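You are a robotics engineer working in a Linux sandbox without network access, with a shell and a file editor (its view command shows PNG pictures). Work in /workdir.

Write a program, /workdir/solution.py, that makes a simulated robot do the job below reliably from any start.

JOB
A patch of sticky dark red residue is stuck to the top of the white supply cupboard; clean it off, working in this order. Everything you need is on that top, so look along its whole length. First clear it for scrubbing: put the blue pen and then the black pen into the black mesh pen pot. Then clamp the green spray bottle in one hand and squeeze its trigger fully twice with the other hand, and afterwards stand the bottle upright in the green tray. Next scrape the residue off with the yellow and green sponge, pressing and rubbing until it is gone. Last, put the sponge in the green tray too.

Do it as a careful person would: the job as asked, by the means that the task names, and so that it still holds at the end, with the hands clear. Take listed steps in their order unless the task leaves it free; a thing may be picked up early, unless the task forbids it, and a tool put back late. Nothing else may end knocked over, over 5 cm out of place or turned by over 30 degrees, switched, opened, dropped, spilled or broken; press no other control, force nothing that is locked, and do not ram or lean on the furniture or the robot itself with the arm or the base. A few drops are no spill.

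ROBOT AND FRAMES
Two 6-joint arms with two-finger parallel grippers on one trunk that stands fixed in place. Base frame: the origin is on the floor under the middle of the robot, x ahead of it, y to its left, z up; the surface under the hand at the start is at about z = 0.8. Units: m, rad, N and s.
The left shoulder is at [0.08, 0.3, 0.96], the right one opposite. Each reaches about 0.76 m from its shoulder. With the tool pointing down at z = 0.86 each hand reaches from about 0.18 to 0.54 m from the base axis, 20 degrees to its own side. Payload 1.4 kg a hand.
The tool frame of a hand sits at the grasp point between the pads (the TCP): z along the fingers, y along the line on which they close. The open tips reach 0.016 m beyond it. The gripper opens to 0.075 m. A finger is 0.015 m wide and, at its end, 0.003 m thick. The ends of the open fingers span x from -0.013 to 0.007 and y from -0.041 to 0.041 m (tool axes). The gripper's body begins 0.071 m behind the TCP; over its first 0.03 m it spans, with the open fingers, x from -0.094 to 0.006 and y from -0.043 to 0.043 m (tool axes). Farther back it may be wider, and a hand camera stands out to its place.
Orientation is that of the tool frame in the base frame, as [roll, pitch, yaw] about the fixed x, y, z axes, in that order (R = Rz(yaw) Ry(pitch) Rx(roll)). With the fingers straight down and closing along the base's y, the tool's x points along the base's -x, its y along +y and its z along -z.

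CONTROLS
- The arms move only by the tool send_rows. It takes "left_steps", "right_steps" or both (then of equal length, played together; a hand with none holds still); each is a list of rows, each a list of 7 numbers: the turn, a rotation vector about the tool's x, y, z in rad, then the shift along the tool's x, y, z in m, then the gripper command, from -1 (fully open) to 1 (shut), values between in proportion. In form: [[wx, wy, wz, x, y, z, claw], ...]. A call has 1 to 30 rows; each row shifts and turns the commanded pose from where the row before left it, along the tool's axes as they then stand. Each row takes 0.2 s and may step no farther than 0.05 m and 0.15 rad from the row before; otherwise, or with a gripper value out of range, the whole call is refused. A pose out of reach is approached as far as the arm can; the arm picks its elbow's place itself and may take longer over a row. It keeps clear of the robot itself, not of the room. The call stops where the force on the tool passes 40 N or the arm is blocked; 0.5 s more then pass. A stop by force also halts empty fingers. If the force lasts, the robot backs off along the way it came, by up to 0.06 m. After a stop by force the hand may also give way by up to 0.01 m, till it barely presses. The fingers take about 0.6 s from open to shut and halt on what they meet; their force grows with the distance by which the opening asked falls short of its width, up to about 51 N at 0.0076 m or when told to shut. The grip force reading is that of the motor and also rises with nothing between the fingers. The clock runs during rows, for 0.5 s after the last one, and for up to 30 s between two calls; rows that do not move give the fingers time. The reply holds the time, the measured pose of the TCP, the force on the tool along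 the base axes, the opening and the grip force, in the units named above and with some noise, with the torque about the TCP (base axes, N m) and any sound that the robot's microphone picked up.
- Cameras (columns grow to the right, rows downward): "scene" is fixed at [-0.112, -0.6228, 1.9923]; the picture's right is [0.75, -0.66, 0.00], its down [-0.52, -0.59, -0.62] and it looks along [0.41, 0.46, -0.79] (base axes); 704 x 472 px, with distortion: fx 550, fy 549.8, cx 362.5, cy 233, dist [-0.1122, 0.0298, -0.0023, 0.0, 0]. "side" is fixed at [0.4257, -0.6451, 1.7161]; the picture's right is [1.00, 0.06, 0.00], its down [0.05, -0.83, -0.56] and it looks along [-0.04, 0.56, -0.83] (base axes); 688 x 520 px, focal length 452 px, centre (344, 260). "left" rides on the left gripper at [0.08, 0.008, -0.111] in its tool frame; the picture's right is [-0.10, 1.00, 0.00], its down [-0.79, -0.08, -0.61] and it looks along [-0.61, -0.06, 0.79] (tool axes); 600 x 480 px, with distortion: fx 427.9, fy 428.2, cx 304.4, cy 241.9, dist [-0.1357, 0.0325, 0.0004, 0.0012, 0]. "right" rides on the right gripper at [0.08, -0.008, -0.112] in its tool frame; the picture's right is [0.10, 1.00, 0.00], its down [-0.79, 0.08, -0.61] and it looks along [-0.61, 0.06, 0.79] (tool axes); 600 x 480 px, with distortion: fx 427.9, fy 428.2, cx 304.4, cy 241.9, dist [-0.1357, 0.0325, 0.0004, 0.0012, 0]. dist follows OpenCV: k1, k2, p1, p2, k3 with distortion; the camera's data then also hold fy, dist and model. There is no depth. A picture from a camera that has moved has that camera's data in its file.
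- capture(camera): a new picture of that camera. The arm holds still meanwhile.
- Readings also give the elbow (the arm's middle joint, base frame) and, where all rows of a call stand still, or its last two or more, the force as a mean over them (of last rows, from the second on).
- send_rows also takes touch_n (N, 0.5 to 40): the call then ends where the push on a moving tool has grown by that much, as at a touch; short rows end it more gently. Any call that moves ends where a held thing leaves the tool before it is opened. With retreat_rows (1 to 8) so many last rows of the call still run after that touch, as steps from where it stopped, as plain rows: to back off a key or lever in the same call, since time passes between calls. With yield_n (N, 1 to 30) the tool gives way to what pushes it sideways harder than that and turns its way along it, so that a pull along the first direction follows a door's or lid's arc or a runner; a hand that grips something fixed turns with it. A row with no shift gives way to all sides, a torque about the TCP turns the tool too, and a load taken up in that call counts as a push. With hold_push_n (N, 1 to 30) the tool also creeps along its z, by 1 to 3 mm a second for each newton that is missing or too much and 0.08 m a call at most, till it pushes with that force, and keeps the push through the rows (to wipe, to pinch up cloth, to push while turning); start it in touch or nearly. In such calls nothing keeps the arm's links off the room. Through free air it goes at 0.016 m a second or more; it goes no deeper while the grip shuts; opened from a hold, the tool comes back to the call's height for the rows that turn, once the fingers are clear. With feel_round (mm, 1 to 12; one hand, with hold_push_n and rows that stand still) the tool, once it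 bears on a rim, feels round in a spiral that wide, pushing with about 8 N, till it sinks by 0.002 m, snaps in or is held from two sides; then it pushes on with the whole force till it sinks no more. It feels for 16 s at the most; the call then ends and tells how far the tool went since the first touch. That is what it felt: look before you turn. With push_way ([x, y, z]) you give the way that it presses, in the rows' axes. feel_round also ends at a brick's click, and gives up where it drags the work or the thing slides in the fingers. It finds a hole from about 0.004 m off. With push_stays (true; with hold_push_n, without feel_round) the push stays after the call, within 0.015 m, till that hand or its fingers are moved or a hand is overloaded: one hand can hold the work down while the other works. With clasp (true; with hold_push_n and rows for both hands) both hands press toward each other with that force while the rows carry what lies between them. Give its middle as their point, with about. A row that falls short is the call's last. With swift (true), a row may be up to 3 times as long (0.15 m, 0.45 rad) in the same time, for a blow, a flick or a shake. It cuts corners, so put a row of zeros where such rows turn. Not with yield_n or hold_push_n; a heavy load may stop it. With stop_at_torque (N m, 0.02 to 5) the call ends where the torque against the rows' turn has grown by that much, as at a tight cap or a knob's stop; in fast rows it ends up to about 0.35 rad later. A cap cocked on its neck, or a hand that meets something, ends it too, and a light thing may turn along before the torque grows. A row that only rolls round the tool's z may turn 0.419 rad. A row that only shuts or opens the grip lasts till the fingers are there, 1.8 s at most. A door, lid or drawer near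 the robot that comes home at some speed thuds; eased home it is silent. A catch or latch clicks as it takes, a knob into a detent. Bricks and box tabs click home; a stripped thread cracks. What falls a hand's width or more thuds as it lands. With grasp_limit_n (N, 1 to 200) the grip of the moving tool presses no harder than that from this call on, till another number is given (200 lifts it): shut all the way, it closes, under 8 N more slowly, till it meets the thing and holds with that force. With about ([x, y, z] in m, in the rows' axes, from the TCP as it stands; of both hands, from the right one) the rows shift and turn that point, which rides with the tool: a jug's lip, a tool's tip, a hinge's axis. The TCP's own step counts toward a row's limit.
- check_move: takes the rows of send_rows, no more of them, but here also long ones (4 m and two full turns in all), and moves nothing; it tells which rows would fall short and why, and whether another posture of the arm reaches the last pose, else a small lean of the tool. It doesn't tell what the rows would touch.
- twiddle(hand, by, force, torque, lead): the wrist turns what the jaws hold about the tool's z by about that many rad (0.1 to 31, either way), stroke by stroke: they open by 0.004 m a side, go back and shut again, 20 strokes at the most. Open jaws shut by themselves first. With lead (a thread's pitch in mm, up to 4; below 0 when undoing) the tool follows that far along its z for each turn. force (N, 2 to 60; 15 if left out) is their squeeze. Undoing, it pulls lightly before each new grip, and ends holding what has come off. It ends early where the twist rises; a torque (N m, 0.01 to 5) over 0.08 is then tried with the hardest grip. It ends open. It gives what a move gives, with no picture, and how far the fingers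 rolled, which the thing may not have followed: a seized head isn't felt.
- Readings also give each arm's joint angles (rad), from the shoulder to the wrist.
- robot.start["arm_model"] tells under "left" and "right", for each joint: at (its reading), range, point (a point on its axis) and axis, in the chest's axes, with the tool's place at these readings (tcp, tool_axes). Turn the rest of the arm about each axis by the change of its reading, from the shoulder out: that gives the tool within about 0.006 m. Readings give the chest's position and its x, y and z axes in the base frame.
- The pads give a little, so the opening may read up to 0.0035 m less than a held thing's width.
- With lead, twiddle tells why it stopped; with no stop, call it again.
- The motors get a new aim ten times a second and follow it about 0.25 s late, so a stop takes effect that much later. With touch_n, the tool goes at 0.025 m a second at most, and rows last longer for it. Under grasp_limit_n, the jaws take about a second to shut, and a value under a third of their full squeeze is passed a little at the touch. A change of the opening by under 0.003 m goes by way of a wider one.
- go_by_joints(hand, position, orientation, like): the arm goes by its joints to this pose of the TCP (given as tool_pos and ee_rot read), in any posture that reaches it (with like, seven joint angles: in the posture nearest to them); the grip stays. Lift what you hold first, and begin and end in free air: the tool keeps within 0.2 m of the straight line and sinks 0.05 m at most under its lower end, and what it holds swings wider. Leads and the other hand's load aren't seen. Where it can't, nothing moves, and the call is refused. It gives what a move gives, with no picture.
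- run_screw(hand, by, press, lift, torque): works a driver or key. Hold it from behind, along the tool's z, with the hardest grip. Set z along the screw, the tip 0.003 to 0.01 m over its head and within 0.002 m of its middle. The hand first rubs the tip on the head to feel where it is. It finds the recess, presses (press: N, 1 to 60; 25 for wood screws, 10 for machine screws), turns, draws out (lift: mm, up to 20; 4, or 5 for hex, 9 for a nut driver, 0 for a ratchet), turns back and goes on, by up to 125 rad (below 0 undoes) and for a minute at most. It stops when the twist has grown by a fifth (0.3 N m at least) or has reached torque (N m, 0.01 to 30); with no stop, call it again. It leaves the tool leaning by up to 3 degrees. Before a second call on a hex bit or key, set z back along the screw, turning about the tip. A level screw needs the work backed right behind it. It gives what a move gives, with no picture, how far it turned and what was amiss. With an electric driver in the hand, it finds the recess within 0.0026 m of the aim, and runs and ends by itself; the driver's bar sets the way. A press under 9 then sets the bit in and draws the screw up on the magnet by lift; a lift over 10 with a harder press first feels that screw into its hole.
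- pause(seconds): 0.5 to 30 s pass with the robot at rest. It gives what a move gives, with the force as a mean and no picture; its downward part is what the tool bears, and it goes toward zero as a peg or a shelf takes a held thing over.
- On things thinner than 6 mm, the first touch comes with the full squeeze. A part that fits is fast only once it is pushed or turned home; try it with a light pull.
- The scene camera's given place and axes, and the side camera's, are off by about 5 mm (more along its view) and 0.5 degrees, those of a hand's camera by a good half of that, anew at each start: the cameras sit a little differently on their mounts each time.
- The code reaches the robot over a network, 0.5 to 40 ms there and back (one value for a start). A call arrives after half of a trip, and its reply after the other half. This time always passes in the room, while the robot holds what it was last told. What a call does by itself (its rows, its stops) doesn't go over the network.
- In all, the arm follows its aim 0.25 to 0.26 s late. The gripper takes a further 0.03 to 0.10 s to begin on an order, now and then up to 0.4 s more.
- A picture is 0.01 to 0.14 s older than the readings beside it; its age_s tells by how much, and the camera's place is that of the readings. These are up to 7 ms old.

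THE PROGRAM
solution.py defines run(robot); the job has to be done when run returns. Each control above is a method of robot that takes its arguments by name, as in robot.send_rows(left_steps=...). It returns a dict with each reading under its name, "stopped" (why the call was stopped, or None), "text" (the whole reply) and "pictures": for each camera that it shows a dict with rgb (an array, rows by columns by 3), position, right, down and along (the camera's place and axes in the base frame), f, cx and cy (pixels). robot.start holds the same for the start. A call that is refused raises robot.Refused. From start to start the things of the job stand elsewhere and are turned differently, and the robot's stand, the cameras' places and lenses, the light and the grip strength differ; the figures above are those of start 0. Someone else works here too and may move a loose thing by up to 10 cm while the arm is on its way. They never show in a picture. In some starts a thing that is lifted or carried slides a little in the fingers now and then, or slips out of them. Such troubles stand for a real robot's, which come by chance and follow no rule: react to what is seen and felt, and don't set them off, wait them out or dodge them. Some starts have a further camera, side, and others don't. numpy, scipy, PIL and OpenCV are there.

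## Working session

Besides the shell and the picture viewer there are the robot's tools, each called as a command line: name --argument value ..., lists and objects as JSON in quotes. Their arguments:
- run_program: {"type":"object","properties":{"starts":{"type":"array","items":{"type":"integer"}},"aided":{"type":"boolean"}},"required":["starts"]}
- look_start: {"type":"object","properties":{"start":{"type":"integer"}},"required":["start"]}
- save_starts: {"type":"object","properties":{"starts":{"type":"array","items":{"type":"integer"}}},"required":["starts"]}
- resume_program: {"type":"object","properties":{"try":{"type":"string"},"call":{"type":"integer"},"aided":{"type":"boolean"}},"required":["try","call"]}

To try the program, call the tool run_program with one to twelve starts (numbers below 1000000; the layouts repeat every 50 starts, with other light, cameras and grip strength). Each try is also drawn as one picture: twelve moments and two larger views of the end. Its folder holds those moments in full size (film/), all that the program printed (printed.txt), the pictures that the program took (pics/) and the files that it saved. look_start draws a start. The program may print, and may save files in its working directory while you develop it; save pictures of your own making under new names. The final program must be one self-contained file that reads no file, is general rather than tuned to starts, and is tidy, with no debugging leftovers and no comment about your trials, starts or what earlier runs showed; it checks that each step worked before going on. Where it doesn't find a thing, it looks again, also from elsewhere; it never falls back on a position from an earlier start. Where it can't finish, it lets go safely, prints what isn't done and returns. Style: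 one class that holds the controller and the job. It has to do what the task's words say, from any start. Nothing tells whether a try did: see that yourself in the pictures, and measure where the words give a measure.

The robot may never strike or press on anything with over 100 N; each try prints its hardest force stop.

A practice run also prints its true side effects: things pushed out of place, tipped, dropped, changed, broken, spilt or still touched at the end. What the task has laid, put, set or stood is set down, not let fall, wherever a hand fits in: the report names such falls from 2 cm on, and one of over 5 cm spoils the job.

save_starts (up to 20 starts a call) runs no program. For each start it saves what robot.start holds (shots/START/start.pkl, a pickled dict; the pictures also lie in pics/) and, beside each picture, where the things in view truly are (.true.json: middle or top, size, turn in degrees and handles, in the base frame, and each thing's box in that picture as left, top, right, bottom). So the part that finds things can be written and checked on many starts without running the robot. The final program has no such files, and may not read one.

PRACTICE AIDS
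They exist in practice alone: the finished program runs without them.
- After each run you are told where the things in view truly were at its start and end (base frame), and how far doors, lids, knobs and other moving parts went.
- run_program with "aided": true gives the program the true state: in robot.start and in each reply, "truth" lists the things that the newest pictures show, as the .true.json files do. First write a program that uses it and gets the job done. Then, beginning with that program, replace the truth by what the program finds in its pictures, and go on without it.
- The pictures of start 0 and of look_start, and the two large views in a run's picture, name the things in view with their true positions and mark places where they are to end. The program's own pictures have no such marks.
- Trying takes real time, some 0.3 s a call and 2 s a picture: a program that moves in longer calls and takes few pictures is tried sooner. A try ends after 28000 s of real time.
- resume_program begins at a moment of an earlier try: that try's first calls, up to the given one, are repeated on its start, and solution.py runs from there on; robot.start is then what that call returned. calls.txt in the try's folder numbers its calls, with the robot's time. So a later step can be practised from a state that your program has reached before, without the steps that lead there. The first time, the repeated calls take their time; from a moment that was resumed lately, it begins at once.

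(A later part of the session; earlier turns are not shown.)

```bash
cd /workdir && cat src/c_move.py
```

```text
    # ------------------------------------------------------------ planning

    def aim(self, hand, pose):
        """The motor angles at which the tool truly is at this pose."""
        q = inverse(hand, pose)
        for _ in range(3):
            q = inverse(hand, pose @ np.linalg.inv(self.frames(hand, q)[-1]) @ forward(hand, q))
        return q

    def obstacles(self, ignore=()):
        """The wall, the robot's trunk and the things not held, as blocks."""
        floor, wall = np.eye(4), self.wall() if 'tray' in self.places else 0.68
        blocks = [block(floor, [(wall, -2, 0), (2, 2, 3)]),
                  block(floor, [(-0.1, -0.45, 0), (0.18, 0.45, 0.89)]),
                  block(floor, [(-0.075, -0.035, 0), (-0.005, 0.035, 1.5)], True),
                  block(floor, [(-0.12, -0.13, 1.47), (0.1, 0.13, 1.8)])]
        blocks += [block(arm_base(hand), [(-0.045, -0.045, -0.1), (0.045, 0.045, 0.04)], True) for hand in SIDES]
        for name in {'bottle', 'tray', 'pot'} - self.places.keys():
            height = max(corners[:, 2].max() for _, corners in THINGS[name].cover)
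            blocks.append(block(floor, [(0.25, -0.45, 0), (1, 0.4, TOP + height)]))
        for name, pose, parts in self.solids((*ignore, *self.holder)):
            if name == 'tray':
                blocks += [block(pose, wall * (side, side, 1)) for wall in TRAY_WALLS for side in (-1, 1)]
            else:
                blocks += [block(pose, corners, name in ('pot', 'tuft', 'bottle') and len(corners) > 8)
                           for _, corners in parts]
        return blocks

    def tool_spheres(self, hand):
        """Spheres round the hand and what it holds."""
        spheres = hand_spheres(self.opening[hand] or self.reply[hand + '_opening'])
        for name in (name for name in self.holder if self.holder[name] == hand):
            balls = np.array(BULK[name.split()[-1]])
            spheres = np.vstack([spheres, np.c_[carry(self.in_hand(name), balls[:, :3]), balls[:, 3]]])
        return spheres

    def gauge(self, hand, ignore=(), tool=None):
        """A function of joint angles: the least gap between the arm and anything else, negative out of reach."""
        blocks, other = self.obstacles(ignore), OTHER[hand]
        tool = self.tool_spheres(hand) if tool is None else tool
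        others = [] if 'arm' in ignore else [self.spheres(other, self.joints(other), self.tool_spheres(other))]

        def clearance(q):
            centres, radii = self.spheres(hand, q, tool)
            heights = (centres[..., 2] - radii - TOP)[..., :BEFORE_FINGERS if 'top' in ignore else None]
            least = np.minimum(heights.min(-1), (gaps(centres[..., 2:, :], blocks) - radii[2:]).min(-1))
            pairs = [(centres[..., 14:, :], radii[14:], centres[..., :9, :], radii[:9] - 0.02)]
            for near, near_radii, far, far_radii in pairs + [(centres, radii, *arm) for arm in others]:
                squares = ((near ** 2).sum(-1)[..., :, None] + (far ** 2).sum(-1)[..., None, :]
                           - 2 * near @ np.swapaxes(far, -1, -2))
                least = np.minimum(least, ((np.sqrt(np.abs(squares)) - far_radii).min(-1) - near_radii).min(-1))
            return np.where(slack(q) > 0.03, least, -1)

        return clearance

    def rate(self, hand, poses, ignore=(), tool=None):
        """A cost for each tool pose: high near the joints' limits or an obstacle, infinite beyond them."""
        q = self.aim(hand, poses)
        cost, able = np.full(len(q), np.inf), slack(q) > 0.05
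        if able.any():
            room = self.gauge(hand, ignore, tool)(q[able])
            cost[able] = np.where(room > 0.003, 2 * ramp(room, 0.025, 0) + ramp(slack(q[able]), 0.3, 0.05), np.inf)
        return cost

    def route(self, hand, goal):
        """Corners of a path through the joints that keeps clear of everything, or None."""
        ends, clearance = np.array([self.target[hand], goal]), self.gauge(hand)
        room = clearance(ends) - 0.003
        tips = forward(hand, ends)[:, :3, 3]

        def free(start, end):
            q = np.linspace(start, end, 3 + int(np.abs(end - start).max() / 0.04))
            away = np.linalg.norm(forward(hand, q)[:, None, :3, 3] - tips, axis=-1)
            away = np.maximum(away, 0.1 * np.abs(q[:, None] - ends).max(-1))
            return (clearance(q) > np.minimum((room + 0.25 * away).min(1), 0.035)).all()

        if free(*ends):
            return [goal]
        vias = ends[0] + self.rng.uniform(-0.1, 1.1, (1500, 6)) * (goal - ends[0])
        vias += self.rng.uniform(0, 1, (1500, 1)) * self.rng.normal((0, -0.5, -0.1, -0.2, 0, 0), 0.5, (1500, 6))
        vias = vias[clearance(vias) > 0.04]
        lengths = np.linalg.norm((vias[:, None] - ends) * (1.5, 1.5, 1.5, 1, 0.7, 0.5), axis=-1).sum(1)
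        outward, inward = [], []
        for via in vias[np.argsort(lengths)][(len(vias) * np.linspace(0, 0.95, 150) ** 2).astype(int)[:len(vias)]]:
            leaves, arrives = free(ends[0], via), free(via, goal)
            if leaves and arrives:
                return [via, goal]
            outward += [via] * bool(leaves)
            inward += [via] * bool(arrives)
        return next(([first, second, goal] for first in outward[:25] for second in inward[:25]
                     if free(first, second)), None)

    def viewpoint(self, hand, points, distance):
        """Joint angles from which the hand's camera shows these points well, from a new side."""
        count, rng = 15000, self.rng
        ray = turn(2, rng.uniform(-np.pi, np.pi, count)) @ turn(1, np.pi - rng.uniform(0, 0.9, count))
        eyes = (shift(*points.mean(0)) @ ray @ turn(2, rng.uniform(-np.pi, np.pi, count))
                @ shift(0, 0, -distance * rng.uniform(0.8, 1.4, count)) @ turn(0, -rng.uniform(0.1, 0.4, count)))
        q = self.aim(hand, eyes @ np.linalg.inv(self.mount[hand]))
        eyes, q = eyes[slack(q) > 0.1], q[slack(q) > 0.1]
        free = self.gauge(hand)(q) > 0.04
        eyes, q = eyes[free], q[free]
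        if not len(q):
            return None
        x, y, z = np.moveaxis(carry(np.linalg.inv(eyes), points), -1, 0)
        below = np.where(np.abs(x / z) < 0.2, 0.15, np.abs(x / z) * 0.6 - 0.2)
        shown = (np.abs(x / z) < 0.62) & (y / z > -0.48) & (y / z < below - 0.1)
        rays = points + np.linspace(0.2, 0.8, 7)[:, None, None, None] * (eyes[:, None, :3, 3] - points)
        screens = [block(self.tool(OTHER[hand]), [(-0.09, -0.05, -0.25), (0.03, 0.05, 0.02)])]
        screens += [block(self.pose(name), np.vstack([part[1] for part in THINGS[name].cover]))
                    for name in ('bottle', 'tray', 'pot') if name in self.places]
        shown &= gaps(rays, [screen for screen in screens if gaps(points.mean(0)[None], [screen])[0] > 0]).min(0) > 0
        score = shown.mean(1) - 0.2 * z.mean(1) / distance - 0.03 * np.linalg.norm(q - self.target[hand], axis=1)
        for used in self.viewpoints[-4:]:
            score -= 0.3 * np.exp(-np.linalg.norm(eyes[:, :3, 3] - used, axis=1) / 0.1)
        self.viewpoints.append(eyes[score.argmax(), :3, 3])
        return q[score.argmax()]

    # ------------------------------------------------------------ moving

    def bear(self, name):
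        """Take the load of a held thing's hand to be that thing's weight, which counts for the bottle alone."""
        weight = (0, 0, BOTTLE_WEIGHT), carry(self.in_hand(name), [(0, 0, 0.07)])[0]
        self.load[self.holder[name]] = weight if name == 'bottle' else NO_LOAD

    def give(self, hand, q):
        """How far the soft joints give way under the hand's load."""
        force, point = self.load[hand]
        nudged = q[..., None, :] + np.vstack([np.zeros(6), 1e-5 * np.eye(6)])
        work = carry(forward(hand, nudged), [point])[..., 0, :] @ force
        return (work[..., 1:] - work[..., :1]) / 1e-5 / STIFFNESS

    def hop(self, hand, pose):
        """Go by the joints to a tool pose nearby."""
        angles = Rotation.from_matrix(pose[:3, :3]).as_euler('xyz')
        self.reply = self.robot.go_by_joints(hand=hand, position=pose[:3, 3].tolist(), orientation=angles.tolist(),
                                             like=self.reply[hand + '_joint angles'])
        self.command[hand] = pose

    def send(self, hand, poses, **options):
        """Command these tool poses in turn; why the arm did not get to the last one, or None."""
        heavy = self.load[hand][0][2] > 0  # under a weight the arm hangs so low that rows would count as blocked
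        claw, size = 1 - 2 * self.opening[hand] / FULL_OPENING, 2 if heavy else 30
        for first in range(0, len(poses), size):
            line = np.array([self.command[hand], *poses[first:first + size]])
            if heavy:
                self.hop(hand, line[-1])
            else:
                rows = [[*map(float, step), float(claw)] for step in between(line[:-1], line[1:])]
                self.reply = self.robot.send_rows(**{hand + '_steps': rows}, **options)
                self.command[hand] = line[-1]
            trouble = self.reply['stopped'] or ('out of reach' if 'out of reach' in self.reply['text'] else None)
            if trouble:
                self.hold_still(hand, heavy and self.reply[hand + '_opening'] > SHUT)
            self.check_grips()
            if trouble:
                return trouble
        return None

    def hold_still(self, hand, loaded):
        """After a stop the robot's own aim is unknown, so it is given a new one where the arm is."""
        q = self.joints(hand)
        self.command[hand], self.target[hand], self.trim[hand] = self.reading(hand), q, np.zeros(6)
        with suppress(self.robot.Refused):
            self.hop(hand, forward(hand, q + loaded * self.give(hand, q)))

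    def check_grips(self):
        """Notice a thing that has slipped out of the fingers."""
        for name, hand in list(self.holder.items()):
            if self.reply[hand + '_opening'] < SHUT:
                below = carry(self.pose(name), rod(-0.07, 0.07, 0)) - self.pose('pot')[:3, 3]
                if 'pen' in name and np.linalg.norm(below[below[:, 2].argmin(), :2]) < 0.045:
                    self.forget_grip(name, self.pose(name), LEANING)
                    self.potted.append(name)
                else:
                    self.forget_grip(name, self.at_rest(name), ANYWHERE)
                raise RuntimeError(f'the {name} slipped out of the fingers')

    def forget_grip(self, name, pose, spread):
        self.load[self.holder.pop(name)] = NO_LOAD
        self.assume(name, pose, spread)

    def follow(self, hand, path, pace=1.0):
        """Run along closely spaced joint angles, making up for load and friction."""
        ways = []
        for step in np.diff(np.vstack([self.target[hand], path]), axis=0):
            self.drift[hand] = np.clip(self.drift[hand] + step / 0.002, -1, 1)
            ways.append(self.drift[hand])
        give = self.give(hand, path)
        q = path + give + self.trim[hand] + np.array(ways) * (FRICTION + 0.15 * np.abs(give))
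        q = np.vstack([inverse(hand, self.command[hand]), np.clip(q, LOWEST + 0.005, HIGHEST - 0.005)])
        poses = forward(hand, q)
        steps = between(poses[:-1], poses[1:])
        effort = np.max([np.linalg.norm(steps[:, :3], axis=1) / 0.135, np.linalg.norm(steps[:, 3:], axis=1) / 0.045,
                         np.abs(np.diff(q, axis=0)).max(1) / 0.16], 0) / pace
        clock = np.concatenate([[0], np.cumsum(effort + 1e-9)])
        ticks = np.arange(int(clock[-1]) + 3)
        speeds = np.minimum(np.minimum(ticks + 1, ticks[::-1] + 0.5) / 2.5, 1)
        times = np.cumsum(speeds) * clock[-1] / speeds.sum()
        self.target[hand] = path[-1]
        trouble = self.send(hand, forward(hand, np.transpose([np.interp(times, clock, joint) for joint in q.T])))
        require(not trouble, f'the {hand} arm did not arrive: {trouble}')

    def travel(self, hand, goal, pace=1.0, corners=None):
        """Go to these joint angles round all obstacles."""
        corners = corners or self.route(hand, goal) or self.route(hand, goal)
        require(corners, f'no free way for the {hand} arm')
        self.trim[hand] = np.zeros(6)
        for corner in corners:
            self.follow(hand, np.linspace(self.target[hand], corner, 60)[1:], pace)

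    def straight(self, hand, pose, start=None):
        """Joint angles along the straight way of the tool to a pose."""
        start = self.frames(hand, self.target[hand])[-1] if start is None else start
        return self.aim(hand, start @ pose_of(np.linspace(0, 1, 25)[1:, None] * between(start, pose)))

    def glide(self, hand, pose, pace=0.5):
        """Move the tool straight to a pose."""
        path = self.straight(hand, pose)
        require(slack(path).min() > -0.01, f"out of the {hand} arm's reach")
        self.follow(hand, path, pace)

    def miss(self, hand):
        """How far the tool is from where it should be, in its own axes."""
        return between(forward(hand, self.joints(hand)), forward(hand, self.target[hand]))

    def settle(self, hand, tolerance=0.003, tries=3):
        """In free air, correct the command until the tool is where it should be."""
        for _ in range(tries):
            if np.linalg.norm(self.miss(hand) * (0.1, 0.1, 0.1, 1, 1, 1)) < tolerance:
                break
            error = np.clip(self.target[hand] - self.joints(hand), -0.05, 0.05)
            error[np.abs(error) < 0.1 * FRICTION + 0.001] = 0
            self.trim[hand] += error * np.where(error * self.drift[hand] < 0, 0.2, 0.7)
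            self.drift[hand] = np.where(error == 0, self.drift[hand], np.sign(error))
            self.follow(hand, self.target[hand][None])

    def grip(self, hand, opening, **options):
        """Set the fingers; how far they are open then."""
        self.opening[hand] = opening
        self.send(hand, [self.command[hand]] * 3, **options)
        return self.reply[hand + '_opening']

    def park(self, hand):
        goal = PARKED * (SIDES[hand], 1, 1, 1, 1, 1)
        if self.empty(hand) and not np.allclose(self.target[hand], goal):
            self.travel(hand, goal)

    def inspect(self, hand, points, distance, wanted=()):
        """Take the hand's camera to where it shows these points, and look."""
        self.park(OTHER[hand])
        self.opening[hand] = FULL_OPENING
        for _ in range(3):
            goal = self.viewpoint(hand, points, distance)
            corners = goal is not None and self.route(hand, goal)
            if corners:
                self.travel(hand, goal, corners=corners)
                break
        return self.look(hand, wanted)
```

```bash
cd /workdir && cat src/d_job.py | head -330
```

```text
    # ------------------------------------------------------------ finding, taking and leaving things

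    def draw(self, count, *ranges):
        """Random numbers from each of these ranges."""
        return [self.rng.uniform(low, high, count) for low, high in ranges]

    def empty(self, hand):
        return hand not in self.holder.values()

    def glance(self, wanted=()):
        """Look with the fixed cameras; the names of the things seen."""
        return set().union(*(self.look(camera, wanted) for camera in self.cameras))

    def survey(self, hand, x, y, size, wanted=()):
        """Look with a hand at the top round a point."""
        points = (x, y, TOP) + size * np.mgrid[-1:1:7j, -0.8:0.8:5j, 0:1].reshape(3, -1).T
        if 'bottle' in wanted:
            points = np.vstack([points, np.linspace((x, y, TOP), (x, y, TOP + 0.23), 25)])
        return self.inspect(hand, points, 0.3 + size, wanted)

    def tour(self, spots=(), wanted=(), hands=SIDES):
        """Look with the hands at these spots (x, y, size), then all along the top; yields what each look sees."""
        for x, y, size in [*spots, *((0.52, y, 0.18) for y in (0.0, 0.25, -0.35, -0.1, 0.3, 0.1, -0.3, -0.15))]:
            hand = max(filter(self.empty, hands), key=lambda hand: SIDES[hand] * (y + 0.12))
            yield self.survey(hand, x, y, size, wanted)

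    def find(self, name, hands=SIDES):
        """Look until a hand's camera has seen a thing, first where it was last seen."""
        spots = [(*self.pose(name)[:2, 3], size) for size in (0.08, 0.14)] if name in self.places else []
        require(any(name in seen for seen in self.tour(spots, [name], hands)), f'the {name} is not to be found')

    def rate_grip(self, hand, poses, name, opening=FULL_OPENING):
        """The cost of grips on a thing together with that of the way in; more for those already tried in vain."""
        bare = hand_spheres(opening)
        cost = sum(self.rate(hand, poses @ shift(0, 0, -back), (name, 'arm', 'top'), bare) for back in (0, 0.07))
        for tried in (pose for by, pose in self.tried if by == hand):
            cost += 0.6 * ramp(np.linalg.norm(between(tried, poses) * (1, 1, 1, 10, 10, 10), axis=-1), 0.6, 0)
        return cost

    def rate_carrying(self, hand, name, poses, grip):
        """The cost of holding a thing at these poses."""
        balls = np.array(BULK[name.split()[-1]])
        room = (gaps(carry(poses, balls[:, :3]), self.obstacles([name])) - balls[:, 3]).min(-1)
        return (self.rate(hand, poses @ grip, (name, 'arm', 'top'), hand_spheres(0.045))
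                + np.where(room > 0.003, 2 * ramp(room, 0.025, 0), np.inf))

    def reach_for(self, hand, name, grip, opening=FULL_OPENING):
        """Bring the open fingers round a thing, looking on the way to see that it is still there."""
        planned = self.pose(name)

        def check():
            seen = name in self.look(hand, [name]) or name in self.glance()
            require(seen or self.failures > 1, f'the {name} is not seen at its place')
            require(not moved(planned, self.pose(name)), f'the {name} has moved')

        if self.view.camera != hand and name not in self.holder:
            self.find(name, [hand])
        self.tried.append((hand, planned @ grip))
        self.park(OTHER[hand])
        self.opening[hand] = opening
        self.travel(hand, self.aim(hand, planned @ grip @ shift(0, 0, -0.07)))
        check()
        self.glide(hand, self.pose(name) @ grip @ shift(0, 0, -0.036))
        check()
        self.glide(hand, self.pose(name) @ grip @ shift(0, 0, -0.031), 0.3)
        self.settle(hand)
        self.glide(hand, self.pose(name) @ grip, 0.3)
        check()

    def clasp(self, hand, name, widths):
        """Count a thing as held if the fingers have stopped at its width."""
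        require(widths[0] < self.reply[hand + '_opening'] < widths[1], f'the fingers missed the {name}')
        grip = np.linalg.inv(self.tool(hand)) @ self.pose(name)
        grip = turn(2, np.arctan(-grip[1, 0] / grip[0, 0])) @ grip
        grip[1, 3] *= name == 'bottle'
        self.holder[name] = hand
        self.assume(name, grip, GRIPPED)
        self.check_grips()

    def bring(self, name, pose, pace=0.4):
        """Move a held thing straight to a pose."""
        self.glide(self.holder[name], pose @ np.linalg.inv(self.in_hand(name)), pace)

    def carry_to(self, name, pose):
        """Move a held thing to a pose round all obstacles."""
        hand = self.holder[name]
        self.travel(hand, self.aim(hand, pose @ np.linalg.inv(self.in_hand(name))), 0.8)

    def set_down(self, name, pose, opening=FULL_OPENING):
        """Lower a held thing onto a spot until it no longer follows the hand down, let go and draw back."""
        hand = self.holder[name]
        self.bring(name, shift(0, 0, 0.003) @ pose, 0.25)
        self.load[hand], self.trim[hand] = NO_LOAD, np.zeros(6)
        for depth in np.arange(0.004, 0.035, 0.005):
            self.bring(name, shift(0, 0, -depth) @ pose, 0.25)
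            if self.pose(name)[2, 3] > pose[2, 3] - depth + 0.005:
                break
        self.follow(hand, self.joints(hand)[None])
        self.forget_grip(name, self.at_rest(name), NUDGED)
        self.grip(hand, opening)
        self.back_off(hand, 0.07, 0.02)

    def lay_down(self, name):
        """Set a held thing down on a free spot nearby."""
        hand, rest = self.holder[name], self.at_rest(name)
        x, y, yaw = self.draw(2000, EASY, (-0.35, 0.22), (-np.pi, np.pi))
        poses = shift(x, y, rest[2, 3]) @ turn(2, yaw)
        cost = self.rate_carrying(hand, name, poses, np.linalg.inv(self.in_hand(name)))
        cost += 3 * np.hypot(x - rest[0, 3], y - rest[1, 3])
        require(np.isfinite(cost.min()), f'no room to set the {name} down')
        self.park(OTHER[hand])
        self.carry_to(name, shift(0, 0, 0.03) @ poses[cost.argmin()])
        self.set_down(name, poses[cost.argmin()], PEN_OPENING if 'pen' in name else FULL_OPENING)

    def back_off(self, hand, back, up):
        """Draw the hand back along its fingers and upward, as far as the arm allows."""
        tool = self.frames(hand, self.target[hand])[-1]
        for far, high in ((1, 1), (1, 0.5), (0.6, 1), (1, 0), (0.6, 0.5), (0.3, 0.3)):
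            pose = shift(0, 0, up * high) @ tool @ shift(0, 0, -back * far)
            if slack(self.straight(hand, pose))[5:].min() > 0.02:
                return self.glide(hand, pose)

    # ------------------------------------------------------------ the pens

    def pen_spots(self, count, others):
        """Poses of a pen that stands in the pot, x pointing down and z toward the robot, with their costs."""
        pot = self.pose('pot')[:3, 3]
        swing, lean, sway, aside = self.draw(count, (-0.9, 0.9), (-0.1, 0.42), (-0.12, 0.12), (-0.023, 0.023))
        poses = (shift(*pot) @ turn(2, np.arctan2(pot[1] - 0.3, pot[0] - 0.06) + swing) @ shift(0, aside, 0.055)
                 @ turn(0, sway) @ turn(1, np.pi / 2 + lean) @ turn(0, np.pi) @ shift(-0.027, 0, 0))
        line = carry(poses, np.linspace((-0.02, 0, 0), (0.072, 0, 0), 12))
        room = 0.032 - np.linalg.norm(line[..., :2] - pot[:2], axis=-1).max(1)
        for name in others:
            room = np.minimum(room, gaps(line, [block(self.pose(name), rod(-0.07, 0.07, 0.001))]).min(1) - 0.009)
        return poses, 2 * np.abs(lean - 0.15) + 2 * np.abs(sway) + 0.3 * np.abs(swing) + 200 * np.maximum(0.02 - room, 0)

    def pen_grips(self, hand, name, along, tilt):
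        """Grips this far from a lying pen's middle: in its own frame, in that of the gripped end, and their costs."""
        end, tilt, roll, along = self.draw(3000, (-1, 1), tilt, (-0.15, 0.15), along)
        held = (shift(-along, 0, self.fingertips - 0.005) @ turn(0, np.pi + roll) @ turn(1, tilt)
                @ shift(0, 0, -0.016))
        grips = turn(2, np.pi * (end < 0)) @ held
        cost = self.rate_grip(hand, self.pose(name) @ grips, name, PEN_OPENING)
        return grips, held, cost + 4 * np.abs(roll) + np.abs(tilt - 0.15)

    def potting_grip(self, name):
        """The left hand's best grip near one end of a pen from which it can be stood in the pot, and its cost."""
        grips, held, cost = self.pen_grips('left', name, (0.038, 0.044), (-0.35, 0.5))
        spots, spot_costs = self.pen_spots(300, ())
        options = [(cost[k] + np.min(spot_costs + self.rate('left', spots @ held[k], (*THINGS, 'tuft', 'arm'))), k)
                   for k in np.argsort(cost)[:200:5]]
        least, k = min(options)
        note('pen grip', least)
        return grips[k], least

    def shifting_grip(self, name):
        """The hand and grip by which to move a pen, a pose at which it is easier to take, and the cost."""
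        easy = shift(-0.04, 0, -0.005) @ turn(0, np.pi) @ shift(0, 0, -0.016)
        x, y, yaw = self.draw(400, EASY, (0, 0.22), (-np.pi, np.pi))
        poses = shift(x, y, TOP + 0.005) @ turn(2, yaw)
        after = np.minimum(*(self.rate_grip('left', poses @ turn(2, end) @ easy, name, 0.05) for end in (0, np.pi)))
        options = []
        for hand in SIDES:
            grips, _, cost = self.pen_grips(hand, name, (-0.045, 0.045), (-0.9, 0.5))
            for k in np.argsort(cost)[:120:12]:
                total = cost[k] + np.minimum(after, 4) + self.rate_carrying(hand, name, poses, grips[k])
                options.append((hand, grips[k], poses[total.argmin()], total.min()))
        return min(options, key=lambda option: option[3])

    def pen_ends(self, name):
        """The turn from a held pen's own frame to one with x toward its longer end and z toward the palm."""
        pen = self.in_hand(name)
        axis = pen[:3, 0] * np.sign(pen[:3, 0] @ pen[:3, 3])
        side = np.cross(axis, (0, 0, 1))
        side /= np.linalg.norm(side)
        change = np.eye(4)
        change[:3, :3] = np.array([axis, side, np.cross(axis, side)]) @ pen[:3, :3]
        return change

    def lift_pen(self, hand, name, grip):
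        self.reach_for(hand, name, grip, PEN_OPENING)
        width = self.grip(hand, 0, grasp_limit_n=25)
        if not 0.005 < width < 0.014:  # the tips have either caught on the top or passed over the pen
            self.fingertips += 0.003 if width > 0.005 else -0.0015
        self.clasp(hand, name, (0.005, 0.014))
        self.back_off(hand, 0.01, 0.035)
        self.look(hand)

    def take_pen(self, name):
        """Get a pen into the left hand by one end, if need be by laying it somewhere else first."""
        for _ in range(3):
            self.find(name)
            grip, cost = self.potting_grip(name)
            hand, other_grip, pose, other_cost = self.shifting_grip(name) if cost > 3 else (None, None, None, cost)
            require(np.isfinite(min(cost, other_cost)), f'no grip on the {name}')
            if cost < other_cost + 1:
                return self.lift_pen('left', name, grip)
            note('shift pen', hand, pose[:2, 3], other_cost)
            self.lift_pen(hand, name, other_grip)
            self.carry_to(name, shift(0, 0, 0.03) @ pose)
            self.set_down(name, pose, PEN_OPENING)
        raise RuntimeError(f'no grip on the {name}')

    def pot_pen(self, name):
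        """Stand a pen in the pot and let go of it."""
        hand = 'left'
        if name in self.holder and self.failures > 2 or self.holder.get(name) == 'right':
            self.lay_down(name)
        if name in self.holder:
            self.find('pot')
            self.park(OTHER[hand])
        else:
            self.take_pen(name)
        spots, cost = self.pen_spots(3000, self.potted)
        grip = self.pen_ends(name) @ np.linalg.inv(self.in_hand(name))
        cost += self.rate(hand, spots @ grip, ['tuft'], hand_spheres(0.025))
        cost += self.rate(hand, spots @ shift(-0.135, 0, 0) @ grip, ['tuft'])
        require(np.isfinite(cost.min()), 'the pot is out of reach')
        note(name, 'spot', cost.min())
        pot, spot = self.pose('pot'), spots[cost.argmin()]

        def over_pot(height):
            return shift(*(self.pose('pot') - pot)[:3, 3]) @ spot @ shift(-height, 0, 0) @ self.pen_ends(name)

        self.carry_to(name, over_pot(0.135))
        self.look(hand)
        self.glance(['pot'])
        require(np.linalg.norm((self.pose('pot') - pot)[:3, 3]) < 0.02, 'the pot has moved')
        self.bring(name, over_pot(0.1))
        self.settle(hand)
        self.bring(name, over_pot(0), 0.3)
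        if 'pot' not in self.look(hand) and 'pot' not in self.glance():
            self.bring(name, over_pot(0.135))
            raise RuntimeError('the pot is not round the pen')
        self.forget_grip(name, self.pose(name), LEANING)
        self.potted.append(name)
        self.grip(hand, 0.025)
        self.back_off(hand, 0.05, 0.05)

    def stow_pen(self, name):
        """Get a pen into the pot and see that it is there; if it lies on the top instead, it is fetched again."""
        if name not in self.potted:
            self.pot_pen(name)
        points = self.pose('pot')[:3, 3] + 0.04 * np.mgrid[-1:2, -1:2, 0:4].reshape(3, -1).T
        for _ in range(3):
            self.inspect('left', points, 0.28)
            if all(self.search_pot(self.view, pen) for pen in self.potted):
                return
        note('pen not seen in pot')
        if any(self.search(self.view, name) for _ in self.tour()):
            self.potted.remove(name)
            raise RuntimeError(f'the {name} missed the pot')

    # ------------------------------------------------------------ the bottle

    def head_grips(self, pitch, from_front=False):
        """Grips on the spray head from behind or from the nozzle's side, the fingers pitched downward."""
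        return shift(0, 0, 0.207) @ turn(2, np.pi * from_front) @ turn(1, np.pi / 2 + pitch) @ shift(0, 0, -0.002)

    def trigger_grips(self, hand, pitch):
        """Grips from the side with one finger before the trigger and one behind the neck."""
        return (shift(0.015, 0, 0.162) @ turn(2, -SIDES[hand] * np.pi / 2) @ turn(1, np.pi / 2 + pitch)
                @ shift(0, 0, -0.006))

    def best_way(self, hand, grip, start, ends, cost):
        """The number of the cheapest of these poses to which the bottle can be carried straight, and its cost."""
        for k in np.argsort(cost)[:60:3]:
            way = start @ grip @ pose_of(np.linspace(0.2, 1, 12)[:, None] * between(start @ grip, ends[k] @ grip))
            if np.isfinite(cost[k] + self.rate_carrying(hand, 'bottle', way @ np.linalg.inv(grip), grip).max()):
                return k, cost[k]
        return 0, np.inf

    def raised_bottle(self):
        """The bottle's pose when it is lifted just clear of the top, or of the tray if it is over that."""
        return resting(self.pose('bottle'), TOP + (0.075 if self.in_tray('bottle', 0.04) else 0.025))

    def squeezing_place(self, hand, grip):
        """Where this hand should hold the bottle, the other hand's grip on the trigger there, and the cost."""
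        start = self.raised_bottle()
        x, y, yaw, pitch = self.draw(1200, (0.39, 0.52), (-0.12, 0.12), (0.3, 1.2), (-0.35, 0))
        poses = shift(x, y, start[2, 3]) @ turn(2, -SIDES[hand] * yaw)
        grips = self.trigger_grips(OTHER[hand], pitch)
        cost = self.rate_carrying(hand, 'bottle', poses, grip) + self.rate_grip(OTHER[hand], poses @ grips, 'bottle')
        cost += 2 * np.hypot(x - start[0, 3], y - start[1, 3]) + 2 * np.abs(pitch + 0.2)
        k, least = self.best_way(hand, grip, start, poses, cost)
        return poses[k], grips[k], least

    def bottle_place(self, hand, grip):
        """Where in the tray this hand should stand the bottle, leaving room on the right, and the cost."""
        tray = self.pose('tray')
        x, y, yaw = self.draw(1200, (-0.06, 0.06), (-0.09, 0.09), (-0.4, 1.2))
        x, y, _ = carry(tray, np.c_[x, y, 0 * x]).T
        poses = shift(x, y, TOP + 0.003) @ turn(2, -SIDES[hand] * yaw)
        cost = self.rate_grip(hand, poses @ grip, 'bottle') + 0.2 * np.abs(yaw - 0.4)
        cost += sum(self.rate_carrying(hand, 'bottle', shift(0, 0, up) @ poses, grip) for up in (0.005, 0.072))
        cost += 12 * np.maximum(tray[1, 3] + 0.06 - y, 0)
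        return poses[cost.argmin()], cost.min()

    def bottle_grip(self):
        """The cheapest hand and grip from behind with which the rest can be done with the bottle, and the cost."""
        options = []
        for hand in SIDES:
            for pitch in (0.2, 0.35, 0.5):
                grip = self.head_grips(pitch)
                cost = self.rate_grip(hand, (self.pose('bottle') @ grip)[None], 'bottle')[0] + abs(pitch - 0.5)
                cost += self.rate_carrying(hand, 'bottle', self.raised_bottle()[None], grip)[0]
                if np.isfinite(cost):
                    cost += self.bottle_place(hand, grip)[1]
                    cost += self.squeezing_place(hand, grip)[2] if self.squeezes < 2 else 0
                options.append((hand, grip, cost))
        note('bottle grips', np.array([o[2] for o in options]))
        return min(options, key=lambda option: option[2])

    def turn_bottle(self):
        """Take the bottle as it can be reached, and stand it down with its nozzle more away from the robot."""
        start, options = self.raised_bottle(), []
        for hand in SIDES:
            for grip in (self.head_grips(pitch, front) for pitch in (0.3, 0.55, 0.8) for front in (False, True)):
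                cost = self.rate_grip(hand, (self.pose('bottle') @ grip)[None], 'bottle')[0]
                if np.isfinite(cost):
                    x, y, yaw = self.draw(600, EASY, (-0.08, 0.08), (-np.pi, np.pi))
                    poses = shift(x, y, start[2, 3]) @ turn(2, yaw)
                    cost += (self.rate_carrying(hand, 'bottle', shift(0, 0, TOP + 0.01 - start[2, 3]) @ poses, grip)
                             + self.rate_grip(hand, shift(0, 0, TOP - start[2, 3]) @ poses @ grip, 'bottle')
                             + 3 * np.abs(yaw + 0.7).clip(0.3).clip(None, np.abs(yaw - 0.7).clip(0.3) + 0.1))
                    k, least = self.best_way(hand, grip, start, poses, cost)
                    options.append((hand, grip, poses[k], least))
        hand, grip, pose, cost = min(options, key=lambda option: option[3], default=(None, None, None, np.inf))
        require(np.isfinite(cost), 'no grip on the bottle')
```

```bash
cd /workdir && cat src/d_job.py | tail -n +331; cat src/z_dev.py
```

```text
        note('turn bottle', hand, heading(start), heading(pose), cost)
        self.lift_bottle(hand, grip)
        self.bring('bottle', pose)
        self.stand_bottle(resting(pose, TOP))

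    def lift_bottle(self, hand, grip):
        self.reach_for(hand, 'bottle', grip)
        raised = self.raised_bottle()
        self.grip(hand, 0, grasp_limit_n=200)
        self.clasp(hand, 'bottle', (0.02, 0.03))
        self.bear('bottle')
        self.bring('bottle', raised, 0.3)
        self.look(hand)

    def take_bottle(self):
        """Get the bottle into one hand with its nozzle pointing away; that hand and its grip."""
        for _ in range(3):
            if 'bottle' in self.holder:
                return self.holder['bottle'], np.linalg.inv(self.in_hand('bottle'))
            self.find('bottle')
            hand, grip, cost = self.bottle_grip()
            if cost < 4:
                self.lift_bottle(hand, grip)
            else:
                self.turn_bottle()
        raise RuntimeError('no grip on the bottle')

    def stand_bottle(self, pose):
        hand = self.holder['bottle']
        self.bring('bottle', shift(0, 0, 0.015) @ pose, 0.3)
        self.look(hand)
        self.glance()
        self.set_down('bottle', pose)

    def squeeze(self):
        """Hold the bottle in one hand and pinch its trigger with the other until it has gone all the way twice."""
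        if self.squeezes == 2:
            return
        hand, grip = self.take_bottle()
        other = OTHER[hand]
        pose, pinch, cost = self.squeezing_place(hand, grip)
        require(np.isfinite(cost), 'no room to squeeze the trigger')
        self.bring('bottle', pose)
        self.settle(hand, 0.005)
        self.look(hand)
        self.reach_for(other, 'bottle', pinch)
        while self.squeezes < 2:
            width = self.grip(other, 0, grasp_limit_n=200)
            full = 'click' in self.reply['text'] or 0.047 < width < 0.0545
            note('squeeze', width, 'click' in self.reply['text'])
            self.squeezes += full
            self.grip(other, FULL_OPENING)
            require(full, 'the trigger was not squeezed fully')
        self.back_off(other, 0.07, 0)
        self.park(other)

    def check_tray(self):
        if 'tray' not in self.glance(['tray']):
            self.find('tray')

    def stow_bottle(self):
        hand, grip = self.take_bottle()
        self.look(hand)
        self.check_tray()
        self.park(OTHER[hand])
        spot, cost = self.bottle_place(hand, grip)
        require(np.isfinite(cost), 'the tray is out of reach')
        note('bottle spot', spot[:3, 3], cost)
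        tray = self.pose('tray')
        self.bring('bottle', resting(self.pose('bottle'), TOP + 0.075))
        self.bring('bottle', shift(0, 0, 0.072) @ spot)
        self.glance()
        require(not moved(tray, self.pose('tray')), 'the tray has moved')
        self.stand_bottle(spot)
        self.find('bottle')
        require(self.in_tray('bottle'), 'the bottle is not in the tray')

    # ------------------------------------------------------------ the sponge

    def take_sponge(self, hand):
        if 'sponge' in self.holder:
            return
        self.find('sponge')
        flipped, tilt = self.draw(300, (-1, 1), (0.1, 0.6))
        grips = (turn(2, np.pi * (flipped < 0)) @ shift(0, 0, 0.009) @ turn(0, np.pi) @ turn(1, -tilt)
                 @ shift(0.003, 0, -0.016))
        cost = self.rate_grip(hand, self.pose('sponge') @ grips, 'sponge') + 4 * np.abs(tilt - 0.5)
        require(np.isfinite(cost.min()), 'no grip on the sponge')
        self.reach_for(hand, 'sponge', grips[cost.argmin()])
        self.grip(hand, 0, grasp_limit_n=11)
        self.clasp(hand, 'sponge', (0.02, 0.066))
        self.back_off(hand, 0, 0.04)

    def sponge_poses(self, x, y, z, yaw, tilt=0):
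        """Poses of the held sponge with the hand's camera toward the robot when the yaw is zero."""
        return shift(x, y, z) @ turn(2, yaw) @ turn(1, -tilt) @ turn(2, np.pi * (self.in_hand('sponge')[0, 0] > 0))

    def find_residue(self):
        grid = np.mgrid[AREA[0, 0]:self.wall():0.002, AREA[0, 1]:AREA[1, 1]:0.002].T
        fixed = (self.look(camera) for camera in self.cameras)
        for _ in chain(fixed, self.tour()):
            redness = self.redness(grid, 0.002)
            count, labels, stats, _ = cv2.connectedComponentsWithStats((redness > 0.4).astype(np.uint8))
            if count > 1 and stats[1:, 4].max() > 100:
                return grid[labels == 1 + stats[1:, 4].argmax()].mean(0)
        raise RuntimeError('the residue is not to be found')

    def marks(self, hand):
        """The points round the residue's place at which this hand's camera still sees red."""
        grid = self.residue + np.mgrid[-0.085:0.085:0.001, -0.115:0.115:0.001].T
        wanted = np.linalg.norm((grid - self.residue) / (0.07, 0.09), axis=-1) < 1
        unseen, red = wanted.copy(), np.zeros(wanted.shape, bool)
        for _ in range(4):
            points = grid[unseen][::unseen.sum() // 40 + 1]
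            self.inspect(hand, np.c_[points, np.full(len(points), TOP)], 0.3)
            redness = self.redness(grid, 0.001)
            shown = ~np.isnan(redness)
            if shown.any():
                red |= redness > max(0.025, 7 * np.median(np.abs(redness[shown] - np.median(redness[shown]))))
            unseen &= ~shown
            note('marks', red.sum(), float(np.nanmax(redness)) if shown.any() else 0, unseen.sum() / wanted.sum())
            if unseen.sum() < 0.03 * wanted.sum():
                break
        self.park(hand)
        require(unseen.sum() < 0.25 * wanted.sum(), 'the scrubbed place cannot be seen')
        return grid[red]

    def rub(self, hand, centre, strokes):
        """Press the sponge on the top round a point and rub it from side to side by these amounts."""
        grip, reach = np.linalg.inv(self.in_hand('sponge')), max(strokes)
        x, y, yaw = self.draw(800, (-0.03, 0.01), (-0.01, 0.01), (-0.5, 0.5))
        poses = self.sponge_poses(centre[0] + x, centre[1] + y, TOP, yaw)
        cost = 40 * np.hypot(x, y) + 0.5 * np.abs(yaw)
        cost += sum(self.rate_carrying(hand, 'sponge', poses @ shift(0, side * reach, 0), grip) for side in (-1, 1))
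        require(np.isfinite(cost.min()), 'the residue is out of reach')
        pose, point, drag = poses[cost.argmin()], self.in_hand('sponge')[:3, 3], 0.8 * PRESS
        self.carry_to('sponge', shift(0, 0, 0.03) @ pose)
        self.bring('sponge', pose, 0.3)
        self.load[hand] = (0, 0, -PRESS), point
        self.bring('sponge', pose)
        for number, stroke in enumerate(strokes):
            side = (-1) ** number
            goal, way = pose @ shift(0, side * stroke, 0), side * pose[:3, 1]
            self.load[hand] = drag * way - (0, 0, PRESS), point
            self.bring('sponge', goal, 0.5)
            behind = way @ (goal - self.pose('sponge'))[:3, 3]
            drag = np.clip(drag + 100 * behind, 0, 2 * PRESS)
        self.load[hand] = NO_LOAD
        self.bring('sponge', resting(self.pose('sponge'), TOP))
        self.back_off(hand, 0, 0.035)

    def scrub(self):
        hand = 'right'
        if self.residue is None:
            self.residue = self.find_residue()
        self.take_sponge(hand)
        centre = self.residue
        for _ in range(8):
            self.rub(hand, centre, [0.008] * 8 + [0.02] * 6 + [0.035] * 6)
            self.carry_to('sponge', self.sponge_poses(self.residue[0] - 0.02, self.residue[1] - 0.19, TOP + 0.04, 0))
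            marks = self.marks(OTHER[hand])
            if len(marks) < 4:
                return
            some = marks[::len(marks) // 200 + 1]
            near = np.linalg.norm((some[:, None] - some) / (0.035, 0.025), axis=-1) < 1
            centre = some[near[near.sum(1).argmax()]].mean(0)
        raise RuntimeError('some residue stays')

    def stow_sponge(self):
        hand = 'right'
        self.take_sponge(hand)
        self.check_tray()
        self.park(OTHER[hand])
        tray, grip = self.pose('tray'), np.linalg.inv(self.in_hand('sponge'))
        x, y, yaw, tilt = self.draw(4000, (-0.06, 0.06), (-0.09, 0.09), (-0.8, 1.2), (0, 0.5))
        x, y, _ = carry(tray, np.c_[x, y, 0 * x]).T
        poses = self.sponge_poses(x, y, TOP + 0.003 + 0.04 * np.sin(tilt), yaw, tilt)
        cost = 3 * tilt + self.rate_grip(hand, poses @ grip, 'sponge')
        cost += sum(self.rate_carrying(hand, 'sponge', shift(0, 0, up) @ poses, grip) for up in (0, 0.07))
        require(np.isfinite(cost.min()), 'no room for the sponge in the tray')
        spot = poses[cost.argmin()]
        note('sponge spot', spot[:3, 3], tilt[cost.argmin()], cost.min())
        self.carry_to('sponge', shift(0, 0, 0.07) @ spot)
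        self.glance()
        require(not moved(tray, self.pose('tray')), 'the tray has moved')
        self.set_down('sponge', spot)
        self.find('sponge')
        require(self.in_tray('sponge'), 'the sponge is not in the tray')

    # ------------------------------------------------------------ the job

    def get_ready(self):
        """Raise the hands out of the cameras' way and find the things that stand up from the top."""
        for hand in SIDES:
            if self.tool(hand)[2, 3] < TOP + 0.15:
                self.back_off(hand, 0, 0.09)
                self.follow(hand, np.linspace(self.target[hand], [self.target[hand][0], 0, 1.5, 1.2, 0, 0], 30))
            self.park(hand)
        self.glance()
        for name in ('bottle', 'tray', 'pot'):
            if name not in self.places:
                self.find(name)
        for hand in ('right', 'left'):
            self.survey(hand, 0.5, 0.2 * SIDES[hand] - 0.05, 0.18)
        self.back = self.wall()

    def recover(self):
        """After a setback, take the hands and what they hold out of contact."""
        self.reply = self.robot.pause(seconds=0.5)
        self.target = {hand: self.joints(hand) for hand in SIDES}
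        self.check_grips()
        for hand in filter(self.empty, SIDES):
            self.grip(hand, max(self.opening[hand], min(self.reply[hand + '_opening'] + 0.03, FULL_OPENING)))
            if self.gauge(hand)(self.joints(hand)) < 0.02:
                self.back_off(hand, 0.07, 0.01)
        for name, hand in list(self.holder.items()):
            self.bear(name)
            for _ in range(3):
                if self.gauge(hand)(self.joints(hand)) < 0.012:
                    self.back_off(hand, 0, 0.04)

    def attempt(self, *steps):
        """Do these steps; whether that went without a setback."""
        try:
            for step in steps:
                step()
        except (RuntimeError, self.robot.Refused) as trouble:
            print('setback:', trouble)
            note('SETBACK', trouble)
            return False
        return True

    def work(self):
        steps = [('finding the things', self.get_ready),
                 ('the blue pen into the pot', lambda: self.stow_pen('blue pen')),
                 ('the black pen into the pot', lambda: self.stow_pen('black pen')),
                 ('two squeezes of the trigger', self.squeeze),
                 ('the bottle into the tray', self.stow_bottle),
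                 ('scrubbing off the residue', self.scrub),
                 ('the sponge into the tray', self.stow_sponge)]
        while steps and self.failures < TRIES:
            if self.attempt(steps[0][1]):
                steps, self.failures, self.tried = steps[1:], 0, []
            else:
                self.failures += 1
                if not self.attempt(self.recover):
                    self.attempt(self.recover)
        for name in list(self.holder):
            self.attempt(lambda: self.lay_down(name))
        for hand in SIDES:
            self.attempt(lambda: self.park(hand))
        print('not done: ' + '; '.join(title for title, _ in steps) if steps else 'all done')


# ---- practice harness (not part of the program)
import pickle as _pk, time as _tm, copy as _cp, sys as _sy
def _frames():
    fr = _sy._getframe(2)
    while fr:
        yield fr
        fr = fr.f_back
class _Rec:
    def __init__(s, robot):
        s._r = robot; s.start = robot.start; s.Refused = robot.Refused; s.log = [('start', {}, robot.start, None)]; s.c = None
    def __getattr__(s, name):
        f = getattr(s._r, name)
        def g(**kw):
            r = f(**kw)
            c = s.c
            frs = list(_frames())
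            note = dict(cpu=_tm.process_time(), wall=_tm.time(), fn=[fr.f_code.co_name for fr in frs if fr.f_code.co_name[0] not in '<_'][:8],
                        wanted=next((fr.f_locals.get('wanted') for fr in frs if fr.f_code.co_name == 'look'), None),
                        snap=_cp.deepcopy({k: v for k, v in c.__dict__.items() if k not in ('robot', 'reply', 'look', 'view', 'send') and (k != 'covariance' or name == 'capture')}))
            s.log.append((name, kw, r, note))
            return r
        return g
_notes = []
def note(*a):
    _notes.append('%d: ' % _R[0].log.__len__() + ' '.join(np.array2string(x, precision=3, suppress_small=True) if isinstance(x, np.ndarray) else '%.4g' % x if isinstance(x, float) else str(x) for x in a))
_R = []
def run(robot):
    rec = _Rec(robot); _R.append(rec)
    try:
        if 'RESUME' in globals():
            L = _pk.load(open('/workdir/runs/%s/log.pkl' % RESUME[0], 'rb')); i = RESUME[1]
            rec.start = L[0][2]; rec.log[0] = L[0]; c = rec.c = Cleaner(rec)
            c.covariance = [e for e in L[:i + 1] if e[0] == 'capture'][-1][3]['snap']['covariance']
            c.__dict__.update(L[i][3]['snap']); c.reply = robot.start
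            for h in SIDES:
                if np.ndim(c.load[h][0]) == 0: c.load[h] = NO_LOAD
                for row in L[i][1].get(h + '_steps', []): c.command[h] = c.command[h] @ pose_of(row[:6])
        else:
            c = rec.c = Cleaner(rec)
        _main(c)
    finally:
        _pk.dump(rec.log, open('log.pkl', 'wb'))
        open('notes.txt', 'w').write('\n'.join(_notes) + '\n')
        print('cpu', round(_tm.process_time()))
```

```bash
cd /workdir && export OMP_NUM_THREADS=1 && python3 tools/show.py 029:57 60 80; python3 tools/show.py 029:57 pics 64:78 -s.5; cat tools/show.py; ls runs | tail -30
```

```text
60 l 5 glide<reach_for<lift_pen<take_pen<pot_pen<st t116 [0.503 0.204 0.816] miss [-1 -1  0] op 0.0298 gf 0 F [-4  2  2] 
61 PIC left check<reach_for<lift_pen<take_pen<pot_pen<st :: bla 4 -4 -0 t0/179 
62 l 3 grip<lift_pen<take_pen<pot_pen<stow_pen<atte t119 [0.503 0.205 0.817] miss [ 0 -1  1] op 0.0083 gf 22 F [1 0 3] 
63 l 5 glide<back_off<lift_pen<take_pen<pot_pen<sto t121 [0.498 0.207 0.852] miss [-4  1 -9] op 0.0079 gf 20 F [-5  1 -2] 
64 PIC left lift_pen<take_pen<pot_pen<stow_pen<attempt<w :: tra 9 -4 0 | pot 8 -3 -0 | bla* 4 -3 14 t1/162 
65 l 15 travel<carry_to<pot_pen<stow_pen<attempt<wor t127 [0.619 0.125 1.131] miss [ 1  0 -8] op 0.0078 gf 22 F [ 6 -2  2] 
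66 l 8 travel<carry_to<pot_pen<stow_pen<attempt<wor t129 [0.68  0.273 1.056] miss [-1  0  2] op 0.0078 gf 22 F [1 0 2] 
67 PIC left pot_pen<stow_pen<attempt<work :: bla* -1 -3 -2 t83/80 
68 PIC scene glance<pot_pen<stow_pen<attempt<work :: tra 9 -4 0 | bot 8 -3 0 | spo 8 -5 0 | pot 8 -3 -0 UNSEEN
69 PIC side glance<pot_pen<stow_pen<attempt<work :: tra 8 -4 0 | bot 7 -2 -0 | spo 8 -5 0 | pot 8 -3 0 UNSEEN
70 l 5 glide<bring<pot_pen<stow_pen<attempt<work t133 [0.673 0.274 1.022] miss [-1 -1  4] op 0.0078 gf 22 F [0 0 2] 
71 l 3 settle<pot_pen<stow_pen<attempt<work t134 [0.674 0.275 1.018] miss [-1  1  0] op 0.0078 gf 23 F [-4  0  1] 
72 l 10 glide<bring<pot_pen<stow_pen<attempt<work t136 [0.661 0.278 0.92 ] miss [-1  0  1] op 0.0078 gf 22 F [1 0 3] 
73 PIC left pot_pen<stow_pen<attempt<work ::  UNSEEN
74 PIC scene glance<pot_pen<stow_pen<attempt<work :: tra 7 -4 0 | bot 6 -2 -0 | spo 7 -5 0 | pot 7 -3 0 UNSEEN
75 PIC side glance<pot_pen<stow_pen<attempt<work :: tra 7 -4 0 | bot 6 -2 -0 | spo 7 -5 0 | pot 7 -3 0 UNSEEN
76 l 3 grip<pot_pen<stow_pen<attempt<work t140 [0.659 0.278 0.92 ] miss [-1  0  1] op 0.0250 gf 0 F [ 0 -1  2] 
77 l 6 glide<back_off<pot_pen<stow_pen<attempt<work t142 [0.609 0.278 0.962] miss [-1  0 -8] op 0.0250 gf 0 F [ 4  1 -3] 
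78 l 8 travel<inspect<stow_pen<attempt<work t145 [0.671 0.33  1.063] miss [-3 -1  2] op 0.0750 gf 0 F [-6  0 -2] 
79 l 16 travel<inspect<stow_pen<attempt<work t148 [0.634 0.303 1.013] miss [0 0 3] op 0.0750 gf 0 F [-3  1 -2] 
"""show.py run [first last] : list the calls;  show.py run pics i j k.. [-r raw] [-sN scale] : redo these looks with the current code"""
import sys;sys.path.insert(0,'/workdir/tools')
from dv import *
import copy
def openlog(d):
    d=d if '/' in d else glob.glob('/workdir/runs/'+d.replace(':','_start'))[0]
    return pickle.load(open(d+'/log.pkl','rb'))
def restore(L,i):
    r=Fake(L[0][2]);c=M.Cleaner(r);k=max([j for j in range(i+1) if L[j][0]=='capture'],default=None)
    if k: c.covariance=L[k][3]['snap']['covariance'].copy()
    c.__dict__.update(copy.deepcopy(L[i][3]['snap']));c.reply=next(L[j][2] for j in range(i,-1,-1) if L[j][0]!='capture');spy(c)
    if L[i][0]=='capture': r.pic=L[i][2]['pictures'][L[i][1]['camera']]
    return c
def listing(L,a=1,b=None):
    for i,(n,kw,rep,note) in list(enumerate(L))[a:b]:
        fn='<'.join(f for f in note['fn'] if f not in('hop','send','follow','capture','look','run','g'))[:44]
        if n=='capture':
            c=restore(L,i);seen=c.look(kw['camera'],note['wanted'] or ());print(i,'PIC',kw['camera'],fn,'::',versus(c,rep.get('truth',[]),seen),'UNSEEN' if set(c.holder)-seen else '');continue
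        c=restore(L,i);h=next((k[:-6] for k in kw if k.endswith('_steps')),kw.get('hand','left'))
        print(i,h[0],len(kw.get(h+'_steps',[])),fn,'t%.0f'%rep['time'],np.round(c.tool(h)[:3,3],3),'miss',np.round(1e3*(M.forward(h,c.joints(h))-M.forward(h,c.target[h]))[:3,3]).astype(int),'op %.4f gf %.0f'%(rep[h+'_opening'],rep[h+'_grasp_force']),'F',np.round(rep[h+'_ft_force']).astype(int),(rep['stopped'] or '')[:70],*[l[:60] for l in rep['text'].split('\n') if 'heard' in l or 'out of reach' in l])
def pics(L,idx,raw=False):
    ims=[]
    for i in idx:
        c=restore(L,i);cam=L[i][1]['camera']
        if raw: im=np.ascontiguousarray(np.array(c.robot.pic['rgb'])[...,::-1]);seen=[]
        else: seen=c.look(cam,L[i][3]['wanted'] or ());im=picture(c,c.view)
        cv2.putText(im,'%d %s'%(i,' '.join(sorted(k[:3] for k in seen))),(4,im.shape[0]-8),0,.8,(0,255,255),2);ims.append(im)
    return ims
if __name__=='__main__':
    a=[x for x in sys.argv[1:] if x[0]!='-'];o=[x for x in sys.argv[1:] if x[0]=='-'];L=openlog(a[0])
    if a[1:2]==['pics']:
        idx=[j for x in a[2:] for j in (range(int(x.split(':')[0]),min(len(L),int(x.split(':')[1])+1)) if ':' in x else [int(x)]) if L[j][0]=='capture']
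        if '-h' in o: idx=[j for j in idx if L[j][1]['camera'] in M.SIDES]
        sc=next((float(x[2:]) for x in o if x[1]=='s'),.6);cv2.imwrite('/workdir/view/a.png',mont(pics(L,idx,'-r' in o),min(len(idx),int(2.5/sc)),sc))
    else: listing(L,*map(int,a[1:]))
def rectified(L,i,centre,half=.1,res=.0005):
    c=restore(L,i);v=c.capture(L[i][1]['camera']);g=np.mgrid[half:-half:-res,half:-half:-res].transpose(1,2,0)+centre
    im=M.sample(v.rgb,c.top_pixels(v,g));im=np.clip(np.nan_to_num(im[...,::-1])**.8*210,0,255).astype('uint8');cv2.putText(im,str(i),(4,20),0,.7,(0,255,255),2);return im
021_start20
021_start21
021_start22
021_start23
021_start24
021_start25
021_start26
021_start27
021_start28
021_start29
022_start21
023_start21
024_start1
025_start21
026_start21
027_start13
027_start21
028_start21
029_start18
029_start21
029_start27
029_start50
029_start51
029_start52
029_start53
029_start57
029_start58
029_start63
029_start67
029_start71
```

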